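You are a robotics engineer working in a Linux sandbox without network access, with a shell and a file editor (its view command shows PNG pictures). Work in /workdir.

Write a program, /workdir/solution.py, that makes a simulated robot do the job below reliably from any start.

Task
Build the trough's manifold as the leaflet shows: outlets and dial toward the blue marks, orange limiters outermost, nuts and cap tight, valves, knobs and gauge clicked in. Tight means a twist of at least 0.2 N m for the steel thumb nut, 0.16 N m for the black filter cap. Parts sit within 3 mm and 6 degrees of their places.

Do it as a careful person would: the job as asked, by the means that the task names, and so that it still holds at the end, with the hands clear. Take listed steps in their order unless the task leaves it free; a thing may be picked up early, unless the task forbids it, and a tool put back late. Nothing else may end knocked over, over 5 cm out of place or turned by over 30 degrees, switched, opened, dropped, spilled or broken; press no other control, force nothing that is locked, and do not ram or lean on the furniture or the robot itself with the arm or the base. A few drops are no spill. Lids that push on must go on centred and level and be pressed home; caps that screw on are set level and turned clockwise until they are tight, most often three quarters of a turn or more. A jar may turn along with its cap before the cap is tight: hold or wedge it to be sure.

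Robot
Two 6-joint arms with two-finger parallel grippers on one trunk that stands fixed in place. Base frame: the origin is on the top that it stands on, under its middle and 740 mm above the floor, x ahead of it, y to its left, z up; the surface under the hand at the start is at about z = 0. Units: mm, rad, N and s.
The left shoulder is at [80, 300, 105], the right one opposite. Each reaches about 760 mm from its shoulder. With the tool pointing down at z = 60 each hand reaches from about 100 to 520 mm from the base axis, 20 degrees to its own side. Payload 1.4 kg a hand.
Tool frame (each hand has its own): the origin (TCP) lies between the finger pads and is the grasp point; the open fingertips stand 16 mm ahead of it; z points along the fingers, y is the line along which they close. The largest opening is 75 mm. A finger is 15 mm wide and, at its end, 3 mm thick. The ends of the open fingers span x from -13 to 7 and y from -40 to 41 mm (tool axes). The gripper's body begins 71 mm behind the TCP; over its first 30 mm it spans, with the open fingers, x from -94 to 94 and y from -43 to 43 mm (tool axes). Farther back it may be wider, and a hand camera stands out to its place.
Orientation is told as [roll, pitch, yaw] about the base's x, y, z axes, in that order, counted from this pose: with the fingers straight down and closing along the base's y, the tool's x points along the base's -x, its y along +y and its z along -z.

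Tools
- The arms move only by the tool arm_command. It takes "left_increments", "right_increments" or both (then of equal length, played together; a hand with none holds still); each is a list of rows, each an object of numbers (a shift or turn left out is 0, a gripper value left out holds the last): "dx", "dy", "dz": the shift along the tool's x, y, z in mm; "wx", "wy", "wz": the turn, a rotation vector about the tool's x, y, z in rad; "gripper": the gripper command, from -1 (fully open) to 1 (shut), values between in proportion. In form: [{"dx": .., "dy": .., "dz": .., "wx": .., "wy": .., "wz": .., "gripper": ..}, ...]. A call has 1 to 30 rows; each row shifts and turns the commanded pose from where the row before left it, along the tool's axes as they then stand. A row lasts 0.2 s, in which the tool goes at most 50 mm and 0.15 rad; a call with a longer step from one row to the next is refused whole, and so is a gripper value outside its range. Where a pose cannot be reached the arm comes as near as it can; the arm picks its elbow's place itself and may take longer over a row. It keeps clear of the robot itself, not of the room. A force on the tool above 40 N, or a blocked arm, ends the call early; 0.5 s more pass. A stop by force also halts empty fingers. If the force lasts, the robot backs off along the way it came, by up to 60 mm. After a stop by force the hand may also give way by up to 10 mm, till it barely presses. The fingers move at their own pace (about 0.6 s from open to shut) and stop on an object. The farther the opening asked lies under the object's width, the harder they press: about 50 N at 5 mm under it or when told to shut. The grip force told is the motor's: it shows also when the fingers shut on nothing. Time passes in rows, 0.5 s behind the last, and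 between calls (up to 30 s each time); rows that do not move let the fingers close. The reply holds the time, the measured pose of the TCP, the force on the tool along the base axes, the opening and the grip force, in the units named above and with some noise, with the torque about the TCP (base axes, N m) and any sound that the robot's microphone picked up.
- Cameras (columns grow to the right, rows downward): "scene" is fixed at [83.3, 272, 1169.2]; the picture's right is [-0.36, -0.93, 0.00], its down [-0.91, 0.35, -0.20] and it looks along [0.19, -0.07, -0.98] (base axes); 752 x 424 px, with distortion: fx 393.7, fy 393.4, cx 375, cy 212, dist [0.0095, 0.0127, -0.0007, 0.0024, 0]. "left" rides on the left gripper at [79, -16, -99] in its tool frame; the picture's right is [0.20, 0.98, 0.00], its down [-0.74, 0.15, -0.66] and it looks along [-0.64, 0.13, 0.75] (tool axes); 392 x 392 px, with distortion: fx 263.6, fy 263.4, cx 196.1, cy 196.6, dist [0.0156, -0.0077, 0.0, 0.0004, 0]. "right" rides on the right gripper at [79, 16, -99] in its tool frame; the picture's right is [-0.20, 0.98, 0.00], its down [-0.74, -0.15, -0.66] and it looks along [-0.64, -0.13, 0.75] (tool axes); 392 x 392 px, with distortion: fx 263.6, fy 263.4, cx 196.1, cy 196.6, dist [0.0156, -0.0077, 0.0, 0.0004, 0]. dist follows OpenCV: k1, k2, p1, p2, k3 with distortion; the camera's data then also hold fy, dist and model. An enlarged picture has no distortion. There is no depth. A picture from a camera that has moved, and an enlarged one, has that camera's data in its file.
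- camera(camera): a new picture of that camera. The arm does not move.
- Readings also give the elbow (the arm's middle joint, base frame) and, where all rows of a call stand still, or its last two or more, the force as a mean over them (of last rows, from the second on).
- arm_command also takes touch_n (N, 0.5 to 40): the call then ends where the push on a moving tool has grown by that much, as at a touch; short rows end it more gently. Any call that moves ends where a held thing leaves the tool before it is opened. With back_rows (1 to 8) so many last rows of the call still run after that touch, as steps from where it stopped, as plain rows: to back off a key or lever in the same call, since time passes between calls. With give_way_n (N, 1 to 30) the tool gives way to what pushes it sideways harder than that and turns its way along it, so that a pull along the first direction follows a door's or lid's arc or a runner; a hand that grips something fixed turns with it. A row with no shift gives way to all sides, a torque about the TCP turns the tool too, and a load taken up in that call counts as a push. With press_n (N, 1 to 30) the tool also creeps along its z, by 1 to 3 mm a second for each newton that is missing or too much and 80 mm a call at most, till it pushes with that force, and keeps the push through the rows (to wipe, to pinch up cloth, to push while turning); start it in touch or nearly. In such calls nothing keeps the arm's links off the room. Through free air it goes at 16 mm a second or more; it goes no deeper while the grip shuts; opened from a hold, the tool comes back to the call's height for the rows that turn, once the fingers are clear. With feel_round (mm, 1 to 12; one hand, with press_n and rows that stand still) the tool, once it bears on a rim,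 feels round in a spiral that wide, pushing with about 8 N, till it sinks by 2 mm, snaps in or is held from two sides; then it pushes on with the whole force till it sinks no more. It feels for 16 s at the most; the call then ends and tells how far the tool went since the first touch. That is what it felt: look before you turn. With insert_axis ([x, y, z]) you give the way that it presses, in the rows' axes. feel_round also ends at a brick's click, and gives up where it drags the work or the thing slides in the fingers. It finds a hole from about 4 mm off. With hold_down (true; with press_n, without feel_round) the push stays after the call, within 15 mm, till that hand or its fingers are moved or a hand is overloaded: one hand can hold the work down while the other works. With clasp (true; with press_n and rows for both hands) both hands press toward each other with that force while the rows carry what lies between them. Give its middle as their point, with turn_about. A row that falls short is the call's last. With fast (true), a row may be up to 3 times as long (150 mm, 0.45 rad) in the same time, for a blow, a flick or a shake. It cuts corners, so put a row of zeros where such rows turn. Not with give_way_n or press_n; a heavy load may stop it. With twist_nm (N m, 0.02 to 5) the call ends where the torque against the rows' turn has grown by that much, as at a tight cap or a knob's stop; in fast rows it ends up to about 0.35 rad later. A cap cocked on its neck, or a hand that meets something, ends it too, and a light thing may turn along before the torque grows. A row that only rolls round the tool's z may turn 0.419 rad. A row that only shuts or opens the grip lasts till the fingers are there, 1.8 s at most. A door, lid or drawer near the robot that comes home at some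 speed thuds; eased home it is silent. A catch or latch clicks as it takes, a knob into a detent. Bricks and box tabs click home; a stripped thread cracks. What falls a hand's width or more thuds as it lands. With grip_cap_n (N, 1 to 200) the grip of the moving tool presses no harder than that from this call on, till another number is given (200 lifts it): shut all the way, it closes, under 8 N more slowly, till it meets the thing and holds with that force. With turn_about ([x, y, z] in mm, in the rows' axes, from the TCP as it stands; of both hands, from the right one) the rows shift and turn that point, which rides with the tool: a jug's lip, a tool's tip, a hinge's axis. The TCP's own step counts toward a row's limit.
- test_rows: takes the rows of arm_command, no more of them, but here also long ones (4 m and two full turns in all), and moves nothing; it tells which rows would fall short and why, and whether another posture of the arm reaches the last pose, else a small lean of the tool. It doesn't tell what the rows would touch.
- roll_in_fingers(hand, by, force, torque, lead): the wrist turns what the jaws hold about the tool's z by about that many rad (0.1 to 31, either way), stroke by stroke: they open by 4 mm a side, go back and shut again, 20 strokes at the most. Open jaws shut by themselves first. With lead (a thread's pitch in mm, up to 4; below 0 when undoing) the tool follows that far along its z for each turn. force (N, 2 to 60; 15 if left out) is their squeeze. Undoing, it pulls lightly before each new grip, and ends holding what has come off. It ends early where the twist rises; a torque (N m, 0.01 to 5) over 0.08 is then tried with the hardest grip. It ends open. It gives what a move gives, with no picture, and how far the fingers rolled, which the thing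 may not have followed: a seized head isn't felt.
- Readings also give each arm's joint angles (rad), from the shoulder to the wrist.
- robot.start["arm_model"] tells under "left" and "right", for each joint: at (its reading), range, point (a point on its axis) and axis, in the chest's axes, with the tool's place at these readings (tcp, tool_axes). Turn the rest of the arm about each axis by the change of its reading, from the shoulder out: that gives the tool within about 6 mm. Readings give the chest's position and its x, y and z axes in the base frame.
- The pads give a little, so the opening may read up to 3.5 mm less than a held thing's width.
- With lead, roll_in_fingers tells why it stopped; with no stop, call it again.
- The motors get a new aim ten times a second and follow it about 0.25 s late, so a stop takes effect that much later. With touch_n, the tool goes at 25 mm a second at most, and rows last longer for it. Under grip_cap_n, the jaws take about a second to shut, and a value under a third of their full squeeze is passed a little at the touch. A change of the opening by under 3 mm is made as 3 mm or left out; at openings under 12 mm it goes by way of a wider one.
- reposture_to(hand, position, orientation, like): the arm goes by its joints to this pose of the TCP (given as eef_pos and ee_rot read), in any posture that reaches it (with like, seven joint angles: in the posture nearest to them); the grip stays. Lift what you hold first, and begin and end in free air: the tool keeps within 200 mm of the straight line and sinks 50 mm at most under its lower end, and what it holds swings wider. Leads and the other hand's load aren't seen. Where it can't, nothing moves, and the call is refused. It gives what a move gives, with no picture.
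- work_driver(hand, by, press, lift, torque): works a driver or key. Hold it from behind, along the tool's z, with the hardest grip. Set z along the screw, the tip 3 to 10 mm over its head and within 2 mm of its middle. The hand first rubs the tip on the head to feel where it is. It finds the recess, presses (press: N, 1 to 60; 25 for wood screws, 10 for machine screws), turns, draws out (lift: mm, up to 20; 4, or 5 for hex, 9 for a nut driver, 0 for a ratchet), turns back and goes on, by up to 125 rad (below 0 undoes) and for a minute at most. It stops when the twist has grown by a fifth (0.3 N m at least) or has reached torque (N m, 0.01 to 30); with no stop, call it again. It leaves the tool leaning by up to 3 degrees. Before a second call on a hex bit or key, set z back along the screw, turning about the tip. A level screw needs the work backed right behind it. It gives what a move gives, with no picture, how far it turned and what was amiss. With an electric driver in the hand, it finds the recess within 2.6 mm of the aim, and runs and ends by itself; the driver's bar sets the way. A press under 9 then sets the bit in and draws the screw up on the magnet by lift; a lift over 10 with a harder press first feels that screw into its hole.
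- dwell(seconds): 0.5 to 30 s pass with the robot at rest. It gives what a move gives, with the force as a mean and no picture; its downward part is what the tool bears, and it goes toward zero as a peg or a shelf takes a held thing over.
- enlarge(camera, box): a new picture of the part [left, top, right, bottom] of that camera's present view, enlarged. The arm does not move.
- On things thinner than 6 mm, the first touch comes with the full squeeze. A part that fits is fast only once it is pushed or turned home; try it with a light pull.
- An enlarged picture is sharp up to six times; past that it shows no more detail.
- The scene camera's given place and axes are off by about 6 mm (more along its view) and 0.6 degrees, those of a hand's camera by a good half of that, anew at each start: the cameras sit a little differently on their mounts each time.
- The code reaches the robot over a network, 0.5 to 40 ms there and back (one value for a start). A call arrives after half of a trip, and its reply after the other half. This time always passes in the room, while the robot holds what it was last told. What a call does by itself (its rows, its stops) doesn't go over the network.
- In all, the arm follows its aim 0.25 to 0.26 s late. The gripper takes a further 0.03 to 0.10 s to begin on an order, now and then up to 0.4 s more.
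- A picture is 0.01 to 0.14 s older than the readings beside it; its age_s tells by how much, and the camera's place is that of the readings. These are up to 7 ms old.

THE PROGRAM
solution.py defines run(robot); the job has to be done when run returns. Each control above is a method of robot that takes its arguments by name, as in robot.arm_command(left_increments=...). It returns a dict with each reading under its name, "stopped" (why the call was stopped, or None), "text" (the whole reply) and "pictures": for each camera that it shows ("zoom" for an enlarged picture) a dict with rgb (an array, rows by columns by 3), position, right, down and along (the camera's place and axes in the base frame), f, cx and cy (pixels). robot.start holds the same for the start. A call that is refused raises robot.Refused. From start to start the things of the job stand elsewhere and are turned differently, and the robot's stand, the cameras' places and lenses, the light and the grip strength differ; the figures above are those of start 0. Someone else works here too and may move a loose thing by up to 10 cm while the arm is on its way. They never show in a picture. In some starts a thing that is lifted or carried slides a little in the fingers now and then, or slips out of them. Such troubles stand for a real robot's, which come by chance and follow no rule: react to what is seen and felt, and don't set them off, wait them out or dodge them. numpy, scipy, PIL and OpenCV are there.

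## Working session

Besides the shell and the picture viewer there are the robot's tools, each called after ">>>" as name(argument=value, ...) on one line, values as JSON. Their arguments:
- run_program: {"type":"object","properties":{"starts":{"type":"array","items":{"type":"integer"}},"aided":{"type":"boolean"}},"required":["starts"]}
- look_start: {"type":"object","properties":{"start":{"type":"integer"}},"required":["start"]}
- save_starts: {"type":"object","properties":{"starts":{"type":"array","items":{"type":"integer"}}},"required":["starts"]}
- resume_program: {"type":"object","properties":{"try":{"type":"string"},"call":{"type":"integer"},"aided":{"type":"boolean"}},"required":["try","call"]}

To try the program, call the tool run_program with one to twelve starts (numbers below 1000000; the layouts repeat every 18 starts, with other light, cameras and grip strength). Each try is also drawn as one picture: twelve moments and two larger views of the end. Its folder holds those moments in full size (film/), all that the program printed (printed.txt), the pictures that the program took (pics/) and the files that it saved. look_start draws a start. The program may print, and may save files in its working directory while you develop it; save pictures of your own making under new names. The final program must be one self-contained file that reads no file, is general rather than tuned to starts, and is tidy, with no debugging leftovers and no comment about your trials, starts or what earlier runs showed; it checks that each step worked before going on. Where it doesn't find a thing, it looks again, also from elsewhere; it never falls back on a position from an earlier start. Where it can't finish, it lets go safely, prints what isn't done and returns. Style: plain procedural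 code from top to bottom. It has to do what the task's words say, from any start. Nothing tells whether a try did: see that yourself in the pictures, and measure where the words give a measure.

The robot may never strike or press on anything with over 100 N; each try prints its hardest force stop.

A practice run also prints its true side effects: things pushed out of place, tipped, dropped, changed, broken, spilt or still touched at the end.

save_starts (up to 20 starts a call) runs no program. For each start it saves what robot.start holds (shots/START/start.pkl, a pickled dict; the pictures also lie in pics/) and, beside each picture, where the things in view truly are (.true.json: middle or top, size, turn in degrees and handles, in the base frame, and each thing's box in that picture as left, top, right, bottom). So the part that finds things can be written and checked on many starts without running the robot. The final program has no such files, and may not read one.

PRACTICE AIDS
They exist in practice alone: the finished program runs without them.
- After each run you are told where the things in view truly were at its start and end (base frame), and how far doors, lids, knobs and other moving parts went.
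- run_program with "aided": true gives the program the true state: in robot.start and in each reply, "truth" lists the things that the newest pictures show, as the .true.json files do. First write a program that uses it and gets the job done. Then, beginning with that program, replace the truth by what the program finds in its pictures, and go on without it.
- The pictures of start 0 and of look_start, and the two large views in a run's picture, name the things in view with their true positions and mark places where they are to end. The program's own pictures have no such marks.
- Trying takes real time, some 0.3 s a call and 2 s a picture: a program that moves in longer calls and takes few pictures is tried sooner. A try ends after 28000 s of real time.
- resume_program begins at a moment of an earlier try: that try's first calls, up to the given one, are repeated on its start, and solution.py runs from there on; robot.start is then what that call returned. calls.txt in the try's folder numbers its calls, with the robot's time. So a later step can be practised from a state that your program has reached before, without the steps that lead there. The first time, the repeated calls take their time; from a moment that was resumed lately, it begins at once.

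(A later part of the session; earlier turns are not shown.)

```bash
cd /workdir && cat src/p3_see.py src/p4_parts.py src/p5_setup.py
```

```text
# ---------------------------------------------------------------- shapes

def lathe(colour, corners, marks=(), hidden=(), place=(0, 0, 0), axes=np.eye(3), bore=0):
    """A round piece, from its corners as (height, radius).

    Each corner shows as a circle, but for those numbered in hidden; marks are further circles.
    """
    rings = [corner for i, corner in enumerate(corners) if i not in hidden] + list(marks)
    z, r = np.array(corners, float).T
    return Record(colour=colour, z=z, r=r, rings=np.array(rings, float).reshape(-1, 2), bore=bore,
                  p=np.array(place, float), R=axes)


def shape(pieces, lines=(), boxes=()):
    """Round pieces, straight edges (pairs of points) and solid boxes (pairs of corners)."""
    return Record(pieces=pieces, lines=np.array(lines, float).reshape(-1, 2, 3),
                  boxes=np.array(boxes, float).reshape(-1, 2, 3))


def joined(placed, reach=np.inf):
    """One shape from several placed ones, without the pieces that lie out of reach of its origin."""
    pieces = [Record(**dict(vars(piece), p=p + R @ piece.p, R=R @ piece.R))
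              for form, p, R in placed for piece in form.pieces]
    return shape([piece for piece in pieces if length(piece.p[:2]) < reach],
                 np.vstack([p + form.lines @ R.T for form, p, R in placed]),
                 np.vstack([p + form.boxes for form, p, _ in placed]))


def is_inside(form, points, depth=0.25):
    inside = np.zeros(points.shape[:-1], bool)
    for piece in form.pieces:
        x, y, z = np.moveaxis((points - piece.p) @ piece.R, -1, 0)
        out = x * x + y * y
        near = (out < (piece.r.max() - depth) ** 2) & (out >= piece.bore ** 2)
        radius = np.minimum(np.interp(z[near] - depth, piece.z, piece.r, 0, 0),
                            np.interp(z[near] + depth, piece.z, piece.r, 0, 0))
        inside[near] |= np.sqrt(out[near]) < radius - depth
    for low, high in form.boxes:
        inside |= ((points > low + depth) & (points < high - depth)).all(-1)
    return inside


def in_fingers(points, width, margin):
    """Whether points, given in the tool's axes, lie in a finger."""
    x, z, out = points[..., 0], points[..., 2], abs(points[..., 1]) - width / 2
    thick = np.interp(z, [-75, -52, -9, 16], [24, 22, 8, 3])
    back = np.interp(z, [-56, -42, 16], [-96, -60, -8])
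    return ((z < 16 + margin) & (z > -75) & (x < 7 + margin) & (x > back - margin)
            & (out > -margin) & (out < thick + margin))


def edges_of(form, eye, spacing):
    """Points on the edges of a shape as seen from eye, with the edges' directions."""
    points, directions = [], []
    stretches = list(form.lines)
    for piece in form.pieces:
        for z, r in piece.rings:
            count = int(np.clip(2 * np.pi * r / spacing, 12, 72))
            frames = piece.R @ rot(2, np.arange(count) * 2 * np.pi / count)
            points.append(piece.p + frames @ [r, 0, z])
            directions.append(frames[:, :, 1])
        local = (eye - piece.p) @ piece.R
        for z0, z1, r0, r1 in zip(piece.z, piece.z[1:], piece.r, piece.r[1:]):
            if z1 - z0 > 2.5 and r0 == r1 and length(local[:2]) > 1.5 * r0:
                for side in (1, -1):
                    frame = piece.R @ rot(2, heading(local) + side * np.arccos(r0 / length(local[:2])))
                    stretches.append([piece.p + frame @ [r0, 0, z0], piece.p + frame @ [r0, 0, z1]])
    for a, b in stretches:
        count = int(np.clip(length(b - a) / spacing, 2, 60))
        points.append(a + (np.arange(count)[:, None] + 0.5) / count * (b - a))
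        directions.append(np.tile(unit(b - a), (count, 1)))
    return np.vstack(points), np.vstack(directions)


# ---------------------------------------------------------------- pictures

def camera_pose(arm, q, errors=None):
    """The true pose of a hand's camera when the motors read q."""
    errors = arm.errors if errors is None else errors
    p, R = tool_pose(arm, true_angles(arm, q, errors))
    return p + R @ (arm.mount_p + errors[12:15]), R @ turn(errors[15:18]) @ arm.mount_R


def picture_axes(picture):
    left, _, right = np.linalg.svd(np.array([picture["right"], picture["down"], picture["along"]]).T)
    return left @ right


def slopes_of(rgb, blur):
    smooth = cv2.GaussianBlur(np.log(rgb.astype(np.float32) + 25), (0, 0), blur)
    return [cv2.Sobel(smooth, cv2.CV_32F, 1 - k, k, ksize=3) / 8 for k in (0, 1)]


def hues_of(rgb):
    """Redness and blueness against green, and brightness, on a log scale."""
    red, green, blue = np.moveaxis(np.log(rgb.astype(np.float32) + 8), -1, 0)
    return np.stack([red - green, blue - green, green], -1)


def learn_wood(view):
    """Notes the bench top's colour in this camera; all other colours are judged against it."""
    hues = hues_of(view.rgb[::4, ::4]).reshape(-1, 3)
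    view.arm.wood_pixels.append(hues[(abs(hues[:, :2] - [0.23, -0.48]) < [0.17, 0.27]).all(1)])
    pixels = np.vstack(view.arm.wood_pixels)
    if len(pixels) > 500:
        view.arm.wood = np.median(pixels, 0)


def colours_of(arm, rgb):
    """For each colour, how well each pixel has it, from 0 to 1."""
    red, blue, light = np.moveaxis(hues_of(rgb) - np.float32(arm.wood), -1, 0)

    def ramp(value, none, full):
        return np.clip((value - none) / (full - none), 0, 1)

    sky = ramp(blue - red, 0.8, 1.05) * ramp(red, -0.25, -0.35) * ramp(blue, 0.3, 0.45)
    grey = ramp(blue, 0.12, 0.28) * ramp(red, 0.08, -0.02) * ramp(red, -0.65, -0.5) * (1 - sky)
    maps = {"blue": sky,
            "green": ramp(red, -0.35, -0.55) * ramp(blue, 0.3, 0.18),
            "orange": ramp(red, 0.22, 0.36) * ramp(blue, -0.85, -0.65) * ramp(light, -1.5, -1.2),
            "brass": ramp(blue, -0.25, -0.55) * ramp(red, 0.7, 0.5) * ramp(red, -0.4, -0.3),
            "white": grey * ramp(light, -0.6, -0.1), "black": grey * ramp(light, -0.45, -0.8), "grey": grey}
    maps.update(bright=np.maximum(maps["green"], maps["orange"]), hole=ramp(light, -1.2, -1.8))
    return maps


def view_of(arm, picture):
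    """A picture without distortion, with the true pose of its camera."""
    rgb, f = picture["rgb"], picture["f"]
    if picture.get("dist") is not None:
        ideal = np.array([[f, 0, picture["cx"]], [0, f, picture["cy"]], [0, 0, 1]])
        rgb = cv2.undistort(rgb, ideal, np.array(picture["dist"], float))
    R = picture_axes(picture) @ arm.mount_R.T
    view = Record(arm=arm, rgb=rgb, f=f, centre=np.array([picture["cx"], picture["cy"]]) - 0.5,
                  read=solve(arm, np.array(picture["position"]) - R @ arm.mount_p, R), width=arm.width)
    view.slope, view.small, view.range = slopes_of(rgb, 1.0), {}, 300
    place_view(view)
    return view


def place_view(view):
    view.p, view.R = camera_pose(view.arm, view.read)
    view.tool_p, view.tool_R = tool_pose(view.arm, true_angles(view.arm, view.read))


def photo(arm):
    view = view_of(arm, world.robot.camera(camera=arm.name)["pictures"][arm.name])
    learn_wood(view)
    return view


def close_up(arm, point, radius):
    """An enlarged picture of what lies within radius of a point."""
    p, R = camera_pose(arm, arm.read)
    local = (point - p) @ R
    half = float(np.clip(arm.f * radius * length(local) / local[2] ** 2, 30, 190))
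    u, v = np.clip(arm.centre + arm.f * local[:2] / local[2], half, 392 - half).tolist()
    reply = world.robot.enlarge(camera=arm.name, box=[u - half, v - half, u + half, v + half])
    view = view_of(arm, reply["pictures"]["zoom"])
    view.range = length(local)
    return view


def project(view, points):
    local = (points - view.p) @ view.R
    return view.centre + view.f * local[..., :2] / np.maximum(local[..., 2:], 1)


def in_picture(view, pixels, border=3):
    return ((pixels > border) & (pixels < np.array(view.rgb.shape[1::-1]) - 1 - border)).all(-1)


def behind_fingers(view, points, margin=1.5):
    """Whether a finger stands between the camera and these points."""
    eye, local = (view.p - view.tool_p) @ view.tool_R, (points - view.tool_p) @ view.tool_R
    reach = np.minimum(length(local - eye) - 2 * margin - 1, 200)[..., None, None]
    rays = eye + unit(local - eye)[..., None, :] * (60 + (reach - 60) * np.linspace(0, 1, 48)[:, None])
    seen = (points - view.p) @ view.R
    return in_fingers(rays, view.width, margin).any(-1) | (seen[..., 1] > 0.35 * seen[..., 2])


def sample(image, pixels):
    pixels = pixels.astype(np.float32)
    return cv2.remap(image, pixels[..., 0], pixels[..., 1], cv2.INTER_LINEAR,
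                     borderMode=cv2.BORDER_REPLICATE)


# ---------------------------------------------------------------- fitting shapes to pictures

def outline(view, form, p, R, covers=(), spacing=9):
    """The edges of a placed shape that a view should show: points, pixels and normals."""
    points, directions = edges_of(form, (view.p - p) @ R, spacing * view.range / view.f)
    points, directions = p + points @ R.T, directions @ R.T
    shown = in_picture(view, project(view, points))
    shown[shown] = ~behind_fingers(view, points[shown])
    screens = [(form, p, R, np.geomspace(0.6, 60, 26), 0.25)]
    screens += [(*cover, np.arange(1, 110, 2.0), -0.5) for cover in covers]
    for screen, screen_p, screen_R, steps, depth in screens:
        rays = points[shown, None] + unit(view.p - points[shown])[:, None] * steps[:, None]
        shown[shown] = ~is_inside(screen, (rays - screen_p) @ screen_R, depth).any(1)
    points, pixels = points[shown], project(view, points[shown])
    tangents = unit(project(view, points + 0.01 * directions[shown]) - pixels)
    return points, pixels, tangents[:, ::-1] * [1, -1]


def patches(view, form, p, R):
    """Pixels well within each round piece of a placed shape, with the piece's colour."""
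    found = []
    for piece in form.pieces:
        z = np.interp([0.1, 0.5, 0.9], [0, 1], piece.z[[0, -1]])
        rings = np.c_[0.8 * np.interp(z, piece.z, piece.r), 0 * z, z]
        points = piece.p + apply(rot(2, np.arange(8) * np.pi / 4)[:, None], rings).reshape(-1, 3) @ piece.R.T
        rays = points[:, None] + unit((view.p - p) @ R - points)[:, None] * np.arange(2, 50, 3)[:, None]
        points = points[~is_inside(shape([other for other in form.pieces if other is not piece]), rays).any(1)]
        points = p + points @ R.T
        pixels = project(view, points[~behind_fingers(view, points)])
        found.append((piece.colour, pixels[in_picture(view, pixels)]))
    return found


def edges_near(view, pixels, normals, reach):
    """Along each pixel's normal: where edges lie that run its way, and how clear they are."""
    steps = np.arange(-int(reach) - 2, int(reach) + 3)
    probes = pixels[:, None] + steps[:, None] * normals[:, None]
    gx, gy = (sample(slope, probes) for slope in view.slope)
    nx, ny = normals.T[:, :, None, None]
    across, along = length(gx * nx + gy * ny), length(gx * ny - gy * nx)
    before, here, after = across[:, :-2], across[:, 1:-1], across[:, 2:]
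    peaks = (here >= before) & (here > after) & (here > 0.015) & (here > 1.8 * along[:, 1:-1])
    places = steps[1:-1] + peaks * 0.5 * (before - after) / np.minimum(before - 2 * here + after, -1e-9)
    return places, peaks * here / (here + 0.03)


def small_maps(view, shrink):
    """A shrunk view: how strongly edges run in each of eight directions, and its colours."""
    if shrink not in view.small:
        rgb = cv2.resize(view.rgb, None, fx=1 / shrink, fy=1 / shrink, interpolation=cv2.INTER_AREA)
        gx, gy = slopes_of(rgb, 0.6)
        xx, xy, yy = (gx * gx).sum(2), (gx * gy).sum(2), (gy * gy).sum(2)
        strength = np.sqrt(xx + yy)
        ridge = np.maximum(strength - 0.8 * cv2.GaussianBlur(strength, (0, 0), 2), 0)
        ridge = ridge ** 2 / (ridge ** 2 + 0.03 ** 2)
        double_angle = np.arctan2(2 * xy, xx - yy)
        maps = colours_of(view.arm, rgb)
        for k in range(8):
            fitting = ridge * np.maximum(np.cos(double_angle - k * np.pi / 4), 0) ** 2
            fitting = cv2.GaussianBlur(fitting.astype(np.float32), (0, 0), 0.8)
            maps[k] = 1.5 * fitting - 0.7 * cv2.blur(fitting, (15, 15))
        view.small[shrink] = maps
    return view.small[shrink]


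def slide_search(view, form, p, R, within, covers=(), grain=0.6):
    """Slides a shape over the picture by up to within mm; returns the best score and its place."""
    pixel_size = min((p - view.p) @ view.R[:, 2], view.range) / view.f
    shrink = int(np.clip(round(grain / pixel_size), 1, 8))
    _, pixels, normals = outline(view, form, p, R, covers, 3 * shrink)
    if len(pixels) < 12:
        return 0.0, p
    directions = np.rint(heading(normals) * 8 / np.pi).astype(int) % 8
    groups = [(k, pixels[directions == k], 1 / (len(pixels) + 10)) for k in range(8)]
    coloured = patches(view, form, p, R)
    groups += [(colour, some, 0.4 / (sum(len(group) for _, group in coloured) + 4)) for colour, some in coloured]
    n = int(min(within / pixel_size / shrink, 90)) + 1
    maps, total = small_maps(view, shrink), np.zeros((2 * n + 1, 2 * n + 1), np.float32)
    for key, some, weight in groups:
        padded = np.pad(maps[key] * np.float32(weight), ((n, n + 1), (n, n + 1)))
        for u, v in ((some + 0.5) / shrink).astype(int):
            total += padded[v:v + 2 * n + 1, u:u + 2 * n + 1]
    v, u = np.unravel_index(total.argmax(), total.shape)
    return total[v, u], p + view.R[:, :2] @ [u - n, v - n] * shrink * pixel_size


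def refine(views, form, p, R, prior, spread, covers=(), slack=1.0):
    """Draws a shape's outline onto the edges in the views, from up to about slack mm off.

    prior is the expected pose; spread tells how far the shape may be off it in x, y, z and in its turn.
    Returns the pose, its certainty, and the share and the number of outline points that were met.
    """
    stiffness = np.diag(1 / np.square(spread))
    pixel_size = views[0].range / views[0].f
    for blur in np.geomspace(np.clip(slack / pixel_size, 2, 12), 1, 6):
        slopes, places, clearness, counts = [], [], [], []
        for view in views:
            points, pixels, normals = outline(view, form, p, R, covers, max(7, 2 * blur))
            if len(points):
                local = (points - view.p) @ view.R
                inward = -(normals * local[:, :2]).sum(1) / local[:, 2]
                pull = np.c_[normals, inward] * view.f / local[:, 2:] @ view.R.T
                slopes.append(np.c_[pull, np.cross(points - p, pull)])
                near = edges_near(view, pixels, normals, 2.5 * blur)
                places.append(near[0])
                clearness.append(near[1])
                crowded = (length(pixels[:, None] - pixels) < 6) & (abs(normals @ normals.T) > 0.8)
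                counts.append(1 / crowded.sum(1))
        if sum(map(len, slopes)) < 10:
            return Record(p=p, R=R, share=0.0, count=0, certainty=np.zeros((6, 6)))
        slopes, places, clearness = np.vstack(slopes), np.vstack(places), np.vstack(clearness)
        counts = np.concatenate(counts)
        off, step = np.r_[prior[0] - p, turn_vector(prior[1] @ R.T)], np.zeros(6)
        for _ in range(8):
            weights = clearness * np.exp(-0.5 * np.square((places - (slopes @ step)[:, None]) / blur))
            weights *= (counts / blur ** 2 / (weights.sum(1) + 0.25))[:, None]
            certainty = slopes.T * weights.sum(1) @ slopes
            step = np.linalg.solve(certainty + stiffness, slopes.T @ (weights * places).sum(1) + stiffness @ off)
        p, R = p + step[:3], turn(step[3:]) @ R
    met = counts[((abs(places - (slopes @ step)[:, None]) < 1.4) & (clearness > 0)).any(1)].sum()
    return Record(p=p, R=R, share=met / (counts.sum() + 5), count=met, certainty=certainty)


def colour_share(view, form, p, R):
    """How much of a placed shape has its colours in the view."""
    maps = small_maps(view, 2)
    values = [sample(maps[colour], (some[None] + 0.5) / 2 - 0.5)[0]
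              for colour, some in patches(view, form, p, R) if len(some)]
    return float(np.concatenate(values).mean()) if values else 0.0


def find_shape(view, form, poses, within, spread, covers=(), tries=3):
    """The best fit of a shape within so many mm of any of the given poses."""
    slid = sorted((slide_search(view, form, p, R, within, covers) + (p, R) for p, R in poses),
                  key=lambda found: -found[0])
    fits = [refine([view], form, start, R, (p, R), spread, covers, slack)
            for score, start, p, R in slid[:tries] if score > 0.7 * slid[0][0] or score == slid[0][0]
            for slack in (1.2, 0.6)]
    best = max(fits, key=lambda fit: fit.share)
    best.colour = colour_share(view, form, best.p, best.R)
    return best


# ---------------------------------------------------------------- the parts

def rectangle(x, y, z, dx, dy):
    corners = [(x - dx, y - dy, z), (x + dx, y - dy, z), (x + dx, y + dy, z), (x - dx, y + dy, z)]
    return list(zip(corners, corners[1:] + corners[:1]))


SHAPES = {
    "limiter": shape([lathe("bright", [(0, 7.85), (16.2, 7.85), (17.8, 6.6)], [(17.8, 2.9), (8.9, 7.85)])]),
    "knob": shape([lathe("blue", [(0, 17.5), (12.65, 17.5), (15, 15.55)], [(15, 7.06)])]),
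    "cap": shape([lathe("black", [(0, 18.5), (25.7, 18.5), (28, 16.55)])]),
    "filter": shape([lathe("grey", [(0, 8.2), (1.2, 9.5), (5.5, 9.5), (35, 9.5)], hidden=[0, 3]),
                     lathe("white", [(35, 9.55), (38.3, 9.55), (40, 8.05)])]),
    "valve": shape([lathe("white", [(0, 6.5), (1.5, 8), (9, 8), (9, 12), (21.5, 12), (23, 10.5)], [(4.5, 8)]),
                    lathe("brass", [(23, 6.8), (26.7, 6.8), (26.7, 3.9), (35.7, 3.9), (37, 2.6)])]),
    "nut": shape([lathe("grey", [(0, 7.5), (22, 7.5), (22, 12.5), (32, 12.5), (33, 11.5)], [(33, 3.3), (0, 4.5)])]),
    "gauge": shape([lathe("brass", [(0, 6.45), (1.3, 7.95), (9.3, 7.95), (9.3, 10.95), (14.5, 10.95), (14.5, 5.9),
                                    (22, 5.9)], hidden=[6]),
                    lathe("black", [(-10.6, 18.07), (-8.4, 20), (8.7, 20), (10.8, 18.07)],
                          place=(0, 0, 42), axes=rot(1, np.pi / 2))]),
}
SIZES = {"limiter": (18, 8), "knob": (15, 17.5), "cap": (28, 18.5), "filter": (40, 9.5),
         "valve": (37, 12), "nut": (33, 12.5), "gauge": (62, 20), "pipe": (54, 0)}
FILTER_Y, GAUGE_Y, OUTLET_Y, LUG_Y = 118, 66.6, [16.5, -29.5, -75.5, -121.5], [175, -175]
RIM, BOARD_TOP, HOLDER_TOP = 54, 12, 16
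# The holders for standing parts up: their middles on the board's axes, half lengths and holes.
HOLDERS = [((110, 303), 27.3, [0]), ((80, -345), 100, [-75, -25, 25, 75])]


def pipe_shape():
    pieces = [lathe("brass", [(26, 14.2), (53, 14.1)], [(53, 12.35), (51.4, 11)], [0], (0, FILTER_Y, 0), bore=12.3)]
    pieces += [lathe("brass", [(26, 12.3), (RIM, 12.3)], [(RIM, 9.9), (52.4, 8.5)], [0], (0, y, 0), bore=9.9)
               for y in [GAUGE_Y] + OUTLET_Y]
    pieces += [lathe("brass", [(0, 10.8), (4.3, 10.8)], [(4.3, 3.9)], [0], (0, y, 0)) for y in LUG_Y]
    for colour, corners in (("brass", [(13, 8.9), (30.2, 8.9)]), ("blue", [(30.2, 7.9), (34.9, 7.9)])):
        pieces += [lathe(colour, corners, [], [0], (0, y, 13), rot(1, -np.pi / 2)) for y in OUTLET_Y]
    straps = [((x, side * 143, 4.3), (x, side * 168, 4.3)) for x in (8.9, -8.9) for side in (1, -1)]
    return shape(pieces, straps, [[(-13, -141, 0), (13, 141, 26)], [(-8, -170, 0), (8, 170, 5.5)]])


def board_shape():
    studs = [lathe("grey", [(0, 3), (22.3, 3), (23.8, 2.05)], [], [1], (0, y, 0)) for y in LUG_Y]
    marks = [line for y in OUTLET_Y for line in rectangle(-48.4, y - 0.4, 0.2, 8.2, 12.2)]
    return shape(studs, rectangle(-8.2, 0, -0.5, 52.1, 199.8) + marks)


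def holder_shape(half, holes):
    top = HOLDER_TOP
    pieces = [lathe("hole", [(top - 0.1, 8.7), (top, 8.7)], [], [0], (0, y, 0)) for y in holes]
    pieces += [lathe("grey", [(top, 3.7), (top + 0.5, 3.7)], [], [0], (-18 * side, (half - 6.9) * side, 0))
               for side in (1, -1)]
    return shape(pieces, rectangle(0, 0, top, 24.9, half) + rectangle(0, 0, 0, 24.9, half),
                 [[(-24.9, -half, 0), (24.9, half, top)]])


SHAPES.update(pipe=pipe_shape(), board=board_shape())


# ---------------------------------------------------------------- what is known of the bench

def make_arm(start, name):
    side = 1 if name == "left" else -1
    picture = start["pictures"][name]
    p = np.array(start[name + "_eef_pos"])
    R = Rotation.from_euler("xyz", start[name + "_ee_rot"]).as_matrix() @ DOWN
    return Record(name=name, side=side, base=np.array([60.0, 300 * side, 0]), errors=ERROR_MEAN.copy(),
                  mount_p=np.array([79, -16.4 * side, -99.25]), mount_R=R.T @ picture_axes(picture),
                  f=picture["f"], centre=np.array([picture["cx"], picture["cy"]]),
                  aim=None, aim_known=False, held=None, wood=np.array([0.2, -0.38, 4.8]), wood_pixels=[])


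def set_up(robot):
    world.__dict__.clear()
    world.robot, world.random, world.heard = robot, np.random.default_rng(1), ""
    world.board, world.pipe, world.parts, world.sightings, world.photos = None, None, [], [], []
    world.arms = left, right = make_arm(robot.start, "left"), make_arm(robot.start, "right")
    left.other, right.other = right, left
    take_readings(robot.start)
    for arm in world.arms:
        arm.aim = arm.read.copy()


def on_board(x, y, z=0.0):
    """A point given from the middle between the two studs, on the board's top."""
    return world.board.p + world.board.R @ [x, y, z]


def obstacles(skip=()):
    """Blocks for the robot's own feet, the fixed things on the bench and the parts."""
    blocks = [block((0, 0), (0, 0), 50, 90), block((0, 0), (-10, 0), 35, 900)]
    for arm in world.arms:
        blocks += [block(arm.base, arm.base, 45, 150), block(arm.base - 85 * Y, arm.base + 85 * Y, 40, 8)]
    if world.board is not None:
        blocks += slab(-8, 0, 52.5, 200, BOARD_TOP)
        for (x, y), half, _ in HOLDERS:
            blocks += slab(x, y, 25, half, HOLDER_TOP)
        blocks += [block(on_board(0, y), on_board(0, y), 3, BOARD_TOP + 24) for y in LUG_Y]
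        blocks += [block(on_board(30, -625), on_board(130, -625), 100, 114),
                   block(on_board(80, -600), on_board(80, -1200), 92, 114),
                   block(on_board(-85, -670), on_board(-85, -1200), 45, 45)]
    for part in world.parts:
        if part.p is not None and not any(part is other for other in skip):
            blocks += part_blocks(part)
    return blocks


def slab(x, y, half_x, half_y, top):
    """Blocks for a flat box that lies square to the board."""
    radius = 0.3 * half_x
    blocks = [block(on_board(x, y - half_y + half_x), on_board(x, y + half_y - half_x), half_x, top)]
    return blocks + [block(on_board(x + side, y - half_y + radius), on_board(x + side, y + half_y - radius), radius, top)
                     for side in (half_x - radius, radius - half_x)]


def part_blocks(part):
    if part.kind == "pipe":
        stretches = [((0, y), (0, y), 12.5, RIM) for y in [GAUGE_Y] + OUTLET_Y]
        stretches += [((0, FILTER_Y), (0, FILTER_Y), 15, RIM), ((0, FILTER_Y), (20, FILTER_Y), 12, 24),
                      ((0, -132), (0, 132), 14, 26), ((0, -175), (0, 175), 11, 4), ((-20, -118), (-20, 13), 16, 22)]
        return [block(part.p + part.R[:, :2] @ a, part.p + part.R[:, :2] @ b, radius, part.p[2] + top)
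                for a, b, radius, top in stretches]
    tall, radius = SIZES[part.kind]
    axis = part.R[:, 2]
    inset = min(radius * (1 - abs(axis[2])) * 0.8, tall / 2)
    a, b = part.p + axis * inset, part.p + axis * (tall - inset)
    return [block(a, b, radius, max(a[2], b[2]) + min(radius, 12.5) * length(axis[:2]))]


def part_balls(kind):
    """Balls round a part, in its own axes."""
    if kind == "pipe":
        return np.array([[0, y, z, 20] for y in range(-170, 171, 34) for z in (16, 38) if z < 20 or abs(y) < 140]
                        + [[-24, y, 13, 13] for y in OUTLET_Y], float)
    tall, radius = SIZES[kind]
    return np.array([[0, 0, z, radius] for z in (min(radius, tall / 2), max(tall - radius, tall / 2))], float)


def load_balls(arm):
    """Balls round what a hand holds, in the tool's axes."""
    if arm.held is not None:
        balls = part_balls(arm.held.part.kind)
        return np.c_[arm.held.p + balls[:, :3] @ arm.held.R.T, balls[:, 3]]
```

```bash
cd /workdir && cat src/p6_survey.py
```

```text
# ---------------------------------------------------------------- surveying the bench

CELL = 2.5
GRID = np.stack(np.meshgrid(np.arange(-80, 740, CELL), np.arange(-780, 960, CELL), [0], indexing="ij"), -1)[:, :, 0]
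KINDS_BY_COLOUR = {"blue": ["knob"], "green": ["limiter"], "orange": ["limiter"],
                   "grey": ["valve", "nut", "filter"], "black": ["cap", "gauge"]}


def free_pixels(view):
    """A picture that is 1 where no finger is in the way."""
    u, v = np.meshgrid(np.arange(4, 392, 8), np.arange(4, 392, 8))
    rays = np.dstack([(np.dstack([u, v]) - view.centre) / view.f, np.ones(u.shape)])
    free = ~behind_fingers(view, view.p + 300 * rays @ view.R.T, 4)
    return cv2.resize(free.astype(np.float32), (392, 392))


def colours_at(view, points):
    """A view's colours at a grid of points, and where the view shows these well."""
    pixels, rays = project(view, points), points - view.p
    shown = in_picture(view, pixels) & (rays @ view.R[:, 2] > 50) & (-unit(rays)[..., 2] > 0.5)
    shown &= sample(free_pixels(view), pixels) > 0.9
    maps = colours_of(view.arm, sample(cv2.GaussianBlur(view.rgb, (0, 0), 0.7), pixels))
    return {colour: share * shown for colour, share in maps.items()}, shown.astype(np.float32)


def colour_votes(colours, points):
    """From 1 where all photos show one of these colours at a point to -1 where none does."""
    coloured, seen = 0, 0
    for view in world.photos:
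        place_view(view)
        maps, shown = colours_at(view, points)
        coloured, seen = coloured + sum(maps[colour] for colour in colours), seen + shown
    return np.float32((2 * coloured - seen) / (seen + 0.2))


def stencil(test, size):
    """A mask on the grid's cells, size mm to each side, from a test of x and y."""
    x, y = np.meshgrid(*[np.arange(-size, size + 1, CELL)] * 2, indexing="ij")
    return test(x, y).astype(np.float32)


def find_bar(colours, height, half_size, yaws):
    """The place and yaw at which a bar of these colours best fits the photos so far, and how well."""
    signed = colour_votes(colours, GRID + height * Z)
    best = []
    for yaw in np.radians(yaws):
        def outlined(margin):
            return stencil(lambda x, y: (abs(x * np.cos(yaw) + y * np.sin(yaw)) < half_size[0] + margin)
                           & (abs(y * np.cos(yaw) - x * np.sin(yaw)) < half_size[1] + margin), 260)
        inner, band = outlined(0), outlined(35) - outlined(0)
        score = cv2.filter2D(signed, -1, inner / inner.sum() - band / band.sum(), borderType=cv2.BORDER_CONSTANT)
        best.append((score.max(), GRID.reshape(-1, 3)[score.argmax()], rot(2, yaw)))
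    return max(best, key=lambda found: found[0])


def find_board():
    """The long grey board with bare wood round it."""
    score, middle, R = find_bar(["grey", "blue"], BOARD_TOP, (52.5, 200), np.arange(-15, 16, 1.5))
    if score < 0.7:
        raise Trouble("the board was not found")
    world.board = Record(p=middle + R @ [8.2, 0, BOARD_TOP], R=R)
    find_leaflet()


def find_leaflet():
    """Finds how far along the bench the leaflet stands behind the board."""
    z, y = np.meshgrid(np.arange(8, 50, 3), np.arange(-400, 401, 2), indexing="ij")
    points = np.dstack([LEAFLET_FOOT + LEAFLET_LEAN * z, y, z - BOARD_TOP]) @ world.board.R.T + world.board.p
    votes = np.convolve(colour_votes(["grey", "blue"], points).mean(0), np.ones(LEAFLET_HALF + 1), "same")
    world.leaflet_y = y[0, votes.argmax()]


def first_look():
    """Looks about from a safe height."""
    for arm in world.arms:
        follow(arm, line_to(arm, arm.p + 25 * Z, turn(-0.1 * Y) @ arm.R), opening=0)
        for yaw in (0.9, 0, -0.9):
            R = rot(2, yaw * arm.side) @ rot(1, -0.2) @ DOWN
            travel(arm, solve(arm, arm.base + [215, 0, 325] + R @ TOOL, R))
            world.photos.append(photo(arm))
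        park(arm)
    find_board()


def on_bench(points):
    """Whether a loose part could lie at these points."""
    x, y, _ = np.moveaxis((points - world.board.p) @ world.board.R, -1, 0)
    behind_leaflet = (x > LEAFLET_FOOT + 10) & (abs(y - world.leaflet_y) < LEAFLET_HALF - 15)
    at_the_dryer = (y < -535) & (x > -25)
    return (points[..., 0] > -45) & (x < 395) & (y > -610) & (y < 560) & ~behind_leaflet & ~at_the_dryer


def viewpoints(arm, count):
    """Random free postures that hold the camera over the bench, looking down."""
    q = world.random.uniform([-2.2, -1.0, 0.6, 0.2, -0.9, -2.0], [2.2, 1.3, 2.6, 1.45, 0.9, 2.0], (count, 6))
    p, R = tool_pose(arm, q)
    eye, look = p + R @ arm.mount_p, R @ arm.mount_R[:, 2]
    q = q[(eye[:, 2] > 170) & (eye[:, 2] < 380) & (look[:, 2] < -0.72) & (joint_margin(arm, q) > 0.03)]
    return q[clearance(arm, q, 0) > 30]


def would_show(arm, q, points):
    """For each posture and each point, whether the camera would see it well."""
    p, R = tool_pose(arm, q)
    eye = p + R @ arm.mount_p
    rays = points - eye[:, None]
    x, y, z = np.moveaxis(rays @ (R @ arm.mount_R), -1, 0)
    shown = (np.maximum(abs(x), abs(y)) < 0.62 * z) & (abs(x) > 0.7 * (y + 0.3 * z)) & (y < 0.28 * z)
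    shown &= (length(rays) < 460) & (-unit(rays)[..., 2] > 0.62)
    tall = [b for b in obstacles() if b[5] > 60]
    middles, radii = arm_balls(arm, q, 0)
    for share in (0.15, 0.4, 0.7):
        i, j = np.nonzero(shown)
        between = points[j] - share * rays[i, j]
        shown[i, j] = (block_gaps(between, tall) > 0) & (length(between[:, None] - middles[i, -5:]) > 50).all(1)
    return shown


def resting_poses(kind, middle, any_way=False):
    """The ways in which a part may rest with its middle over a point."""
    poses = []
    for tilt, height in RESTING[kind][:None if any_way else 3 if kind == "valve" else 1]:
        for yaw in np.arange(0, 360, 15 if 0 < tilt < 180 or kind == "pipe" else 360):
            R = rot(2, np.radians(yaw)) @ rot(1, np.radians(tilt))
            poses.append((np.r_[middle[:2], height] - R[:, 2] * SIZES[kind][0] / 2, R))
    return poses


# How each kind can rest, the usual way first: its tilt in degrees and the height of its middle.
RESTING = {"limiter": [(0, 9), (90, 8), (180, 9)], "knob": [(0, 7.5), (180, 7.5), (90, 17.5)],
           "cap": [(0, 14), (90, 18.5), (180, 14)], "filter": [(0, 20), (90, 9.5), (180, 20)],
           "valve": [(90, 12), (76, 14), (62, 15), (108, 13), (0, 18.5)],
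           "nut": [(77, 11), (90, 12.5), (0, 16.5), (180, 16.5)], "gauge": [(90, 11)], "pipe": [(0, 27)]}


def spots(view):
    """Where the view shows a small patch of a part's colour: (strength, colour, place), strongest first."""
    maps, shown = colours_at(view, GRID + 13 * Z)
    allowed = on_bench(GRID) & (shown > 0)
    for arm in world.arms:
        allowed &= (abs(GRID - arm.base)[..., :2] > [30, 90]).any(-1)
    found = []
    for colour in KINDS_BY_COLOUR:
        inner, outer = {"blue": (14, 27), "grey": (9, 26), "black": (16, 32)}.get(colour, (7, 18))
        disc = stencil(lambda x, y: np.hypot(x, y) <= inner, 40)
        sides = []
        for way in np.arange(6) * np.pi / 3:
            arc = stencil(lambda x, y: (abs(np.hypot(x, y) - outer) <= 5) & (abs(wrap(np.arctan2(y, x) - way)) < 0.6), 40)
            sides.append(cv2.filter2D(maps[colour], -1, arc / arc.sum()))
        score = cv2.filter2D(maps[colour], -1, disc / disc.sum()) - np.sort(sides, 0)[-3:].mean(0)
        peaks = (score == cv2.dilate(score, np.ones((15, 15)))) & (score > 0.42) & allowed
        found += [(score[i, j], colour, GRID[i, j] + 13 * Z) for i, j in np.argwhere(peaks)]
    return sorted(found, key=lambda spot: -spot[0])


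def middle_of(kind, p, R):
    return p + R[:, 2] * SIZES[kind][0] / 2


def identify(view, kinds, place, doubt, any_way=False):
    """The part of one of these kinds that rests near a place in a close-up, or None."""
    fits = []
    for kind in kinds:
        fit = find_shape(view, SHAPES[kind], resting_poses(kind, place, any_way), 12 + doubt,
                         [15, 15, 2 + doubt, 0.03 + doubt / 200, 0.03 + doubt / 200, 0.3])
        fit.kind = kind
        fits.append(fit)
    return max(fits, key=lambda fit: fit.share * (0.5 + fit.colour) * min(fit.count, 200) ** 0.3)


# ---------------------------------------------------------------- learning the arms' errors

def is_clear(fit):
    return fit.share > 0.55 and fit.colour > 0.3 and fit.count > 45


def tilt_of(R):
    return np.degrees(np.arccos(R[2, 2].clip(-1, 1)))


def note_sighting(view, fit, colour):
    """Keeps a part that was seen resting on the bench."""
    tilt, height = min(RESTING[fit.kind], key=lambda rest: abs(rest[0] - tilt_of(fit.R)))
    world.sightings.append(Record(
        arm=view.arm, read=view.read, kind=fit.kind, colour=colour, height=height, tilt=tilt,
        landmark=tilt == RESTING[fit.kind][0][0] and abs(tilt - tilt_of(fit.R)) < 10,
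        seen=(middle_of(fit.kind, fit.p, fit.R) - view.p) @ view.R, R=view.R.T @ fit.R,
        weight=fit.share * (0.5 + fit.colour) * fit.count ** 0.5))


def sighted_pose(sighting):
    """Where a sighting puts its part, by what is now known of the arm."""
    eye, axes = camera_pose(sighting.arm, sighting.read)
    ray, R = axes @ sighting.seen, axes @ sighting.R
    return eye + ray * (sighting.height - eye[2]) / ray[2] - R[:, 2] * SIZES[sighting.kind][0] / 2, R


def calibrate(within):
    """Fits both arms' errors so that all sightings of a part, up to within mm apart, agree."""
    sightings = [s for arm in world.arms for s in world.sightings if s.arm is arm and s.landmark]
    if not sightings:
        return
    reads = [np.reshape([s.read for s in sightings if s.arm is arm], (-1, 6)) for arm in world.arms]
    seen, seen_axes, height, tilt, kind = (np.array([getattr(s, key) for s in sightings])
                                           for key in ("seen", "R", "height", "tilt", "kind"))
    far = length(seen)

    def placed(x):
        errors = ERROR_MEAN + ERROR_SPREAD * x.reshape(2, -1)
        poses = [camera_pose(arm, q, e) for arm, q, e in zip(world.arms, reads, errors)]
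        p, R = (np.concatenate(both) for both in zip(*poses))
        rays = apply(R, seen)
        scale = (height - p[:, 2]) / rays[:, 2]
        return (p + rays * scale[:, None])[:, :2], scale, apply(R, seen_axes[..., 2])

    def misses(x):
        ground, scale, axes = placed(x)
        lean = np.where(tilt[:, None] == 0, axes[:, :2], (axes[:, 2:] - np.cos(np.radians(tilt))[:, None]) * [1, 0])
        apart = (ground - same @ ground) / (0.2 + far[:, None] / 600)
        return np.r_[apart.ravel(), (scale - 1) / 0.005, lean.ravel() / 0.02]

    def costs(x):
        miss = misses(x)
        return np.r_[np.sign(miss) * np.sqrt(4 * np.log1p(miss ** 2 / 4)), x]

    x = np.ravel([(arm.errors - ERROR_MEAN) / ERROR_SPREAD for arm in world.arms])
    for rough, reach in ((True, within), (False, within), (False, min(within, 8))):
        ground = placed(x)[0]
        same = (length(ground[:, None] - ground) < reach) & (kind[:, None] == kind)
        same = same / far ** 2 / (same / far ** 2).sum(1, keepdims=True)
        result = least_squares((lambda x: np.r_[misses(x) / 5, x]) if rough else costs, x,
                               loss="soft_l1" if rough else "linear", ftol=1e-4, max_nfev=15)
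        x = result.x
    doubts = np.linalg.inv(result.jac.T @ result.jac)
    for i, arm in enumerate(world.arms):
        own = slice(18 * i, 18 * i + 18)
        arm.errors = ERROR_MEAN + ERROR_SPREAD * x[own]
        arm.doubts = doubts[own, own]
        locate(arm)


# ---------------------------------------------------------------- finding all parts

NEEDED = {("nut", "grey"): 2, ("filter", "grey"): 1, ("cap", "black"): 1, ("limiter", "orange"): 2,
          ("limiter", "green"): 2, ("valve", "grey"): 4, ("knob", "blue"): 4, ("gauge", "black"): 1}


def is_practised(arm):
    return sum(s.arm is arm and s.landmark for s in world.sightings) >= 10


def look_about(arm, any_way=False):
    """Takes a photo, and a close-up of each spot in it that may be a part."""
    view = photo(arm)
    world.photos.append(view)
    doubt = 5 if is_practised(arm) else 20
    for _, colour, place in spots(view)[:10]:
        close = close_up(arm, place, 38)
        fit = identify(close, KINDS_BY_COLOUR[colour], place, doubt, any_way)
        if is_clear(fit):
            note_sighting(close, fit, colour)


def bench_cells(middle, radius):
    cells = GRID[4::10, 4::10].reshape(-1, 3)
    return cells[on_bench(cells) & (length(cells - middle) < radius)] + 10 * Z


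def sweep(arm, cells, count, any_way=False):
    """Looks at these points of the bench from up to count postures."""
    q = viewpoints(arm, 12000)
    shows, wanted, chosen = would_show(arm, q, cells), np.ones(len(cells)), []
    for _ in range(count):
        best = (shows @ wanted).argmax()
        if shows[best].any():
            chosen.append(q[best])
            wanted[shows[best]] *= 0.25
            shows[best] = False
    while chosen:
        goal = chosen.pop(int(np.argmin([abs(posture - arm.q).max() for posture in chosen])))
        try:
            travel(arm, goal, opening=0)
        except Trouble:
            continue
        rest(0.5)
        look_about(arm, any_way)
        if world.pipe is None:
            calibrate(22)


def gather_parts():
    """Joins the sightings into parts, the best attested first."""
    poses = [sighted_pose(s) for s in world.sightings]
    middles = np.reshape([middle_of(s.kind, *pose) for s, pose in zip(world.sightings, poses)], (-1, 3))
    labels = [(s.kind, s.colour) for s in world.sightings]
    weights = np.array([s.weight for s in world.sightings])
    apart = length(middles[:, None] - middles)
    support = ((apart < 8) & np.array([[a == b for a in labels] for b in labels])) @ weights
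    world.parts, taken = [], []
    for i in np.lexsort((-weights, -support.round(3))):
        if (apart[i, taken] > 17).all():
            taken.append(i)
            if sum((part.kind, part.colour) == labels[i] for part in world.parts) < NEEDED[labels[i]]:
                world.parts.append(Record(kind=labels[i][0], colour=labels[i][1], placed=False, support=support[i]))
                note_rest(world.parts[-1], *poses[i])


def survey():
    """Finds the board and the parts, and learns the arms' errors on the way."""
    first_look()
    for count in (10, 6, 6):
        for arm in world.arms:
            sweep(arm, bench_cells(arm.base, 2000), count)
            find_board()
        gather_parts()
        if len(world.parts) == sum(NEEDED.values()):
            break
    world.pipe = Record(kind="pipe", colour="brass", p=None, R=None, placed=False)
    world.parts.append(world.pipe)
    find_pipe()
    measure_board()


def photos_of(form, p, R, count):
    """The photos that show most of a placed shape."""
    for view in world.photos:
        place_view(view)
        view.range = length(p - view.p)
    return sorted(world.photos, key=lambda view: -len(outline(view, form, p, R)[0]) / view.range)[:count]


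def fit_in_photos(views, form, p, R):
    """A flat-lying shape's pose that suits all these photos, and the share of its outline that they show."""
    spread = [6, 6, 2, 0.005, 0.005, 0.03]
    fits = [find_shape(view, form, [(p, R)], 9, spread) for view in views]
    weights = np.array([fit.count * fit.share ** 2 + 1e-6 for fit in fits])
    middle = np.average([fit.p for fit in fits], 0, weights)
    yaw = heading(np.average([fit.R[:, 0] for fit in fits], 0, weights))
    share = sum(fit.count for fit in fits) / sum(fit.count / (fit.share + 1e-6) + 5 for fit in fits)
    return Record(p=np.r_[middle[:2], p[2]], R=rot(2, yaw), share=share)


def find_pipe():
    """Finds the long brass bar, then which way round it lies and which socket is which."""
    score, p, R = find_bar(["brass"], 30, (15, 165), np.arange(-90, 90, 2))
    if score < 0.5:
        raise Trouble("the pipe was not found")
    form, fits = SHAPES["pipe"], []
    views = photos_of(form, p, R, 5)
    for way in (0, np.pi):
        poses = [(p, R @ rot(2, way + yaw)) for yaw in np.arange(-0.08, 0.09, 0.02)]
        first = max((find_shape(view, form, poses, 30, [20, 20, 2, 0.005, 0.005, 0.05]) for view in views[:2]),
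                    key=lambda fit: fit.share)
        fits += [fit_in_photos(views, form, (first.p + shift * first.R[:, 1]) * [1, 1, 0], first.R)
                 for shift in (-46, 0, 46)]
    best = max(fits, key=lambda fit: fit.share)
    print("pipe", [round(float(fit.share), 2) for fit in fits], best.p)
    world.pipe.p, world.pipe.R = best.p, best.R


def measure_board():
    board, form = world.board, SHAPES["board"]
    fit = fit_in_photos(photos_of(form, board.p, board.R, 6), form, board.p, board.R)
    board.p, board.R = fit.p, fit.R
    find_leaflet()


def look_at(point, distance=200, arms=None, from_way=None):
    """Brings a hand's camera to where it has a free look at a point. Returns that arm."""
    count, options = 1500, []
    for arm in arms or world.arms:
        uniform = world.random.uniform
        R = rot(2, uniform(-np.pi, np.pi, count)) @ rot(1, uniform(-0.8, 0.4, count))
        R = R @ rot(0, uniform(-0.6, 0.6, count)) @ DOWN
        rays = unit(apply(R @ arm.mount_R, uniform([-0.3, -0.5, 1], [0.3, -0.25, 1], (count, 3))))
        far = distance * np.exp(abs(world.random.normal(0, 0.35, count)))
        q, gap = room_for(arm, point - rays * far[:, None] - R @ arm.mount_p, R, arm.width, load_balls(arm))
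        costs = far / distance + 0.15 * abs(q - arm.q).max(1) + (0.5 if abs(arm.q - PARKED).max() < 0.2 else 0)
        costs += length(rays + (Z if from_way is None else from_way))
        free = np.flatnonzero((gap > 20) & (joint_margin(arm, q) > 0.04) & (rays[:, 2] < -0.55))
        free = free[would_show(arm, q[free], point[None])[:, 0]]
        options += [(costs[i], arm, q[i]) for i in free]
    for _, arm, q in sorted(options, key=lambda option: option[0])[:8]:
        try:
            travel(arm, q)
        except Trouble:
            continue
        rest(0.5)
        return arm
    raise Trouble("no camera can get a look at a place")
```

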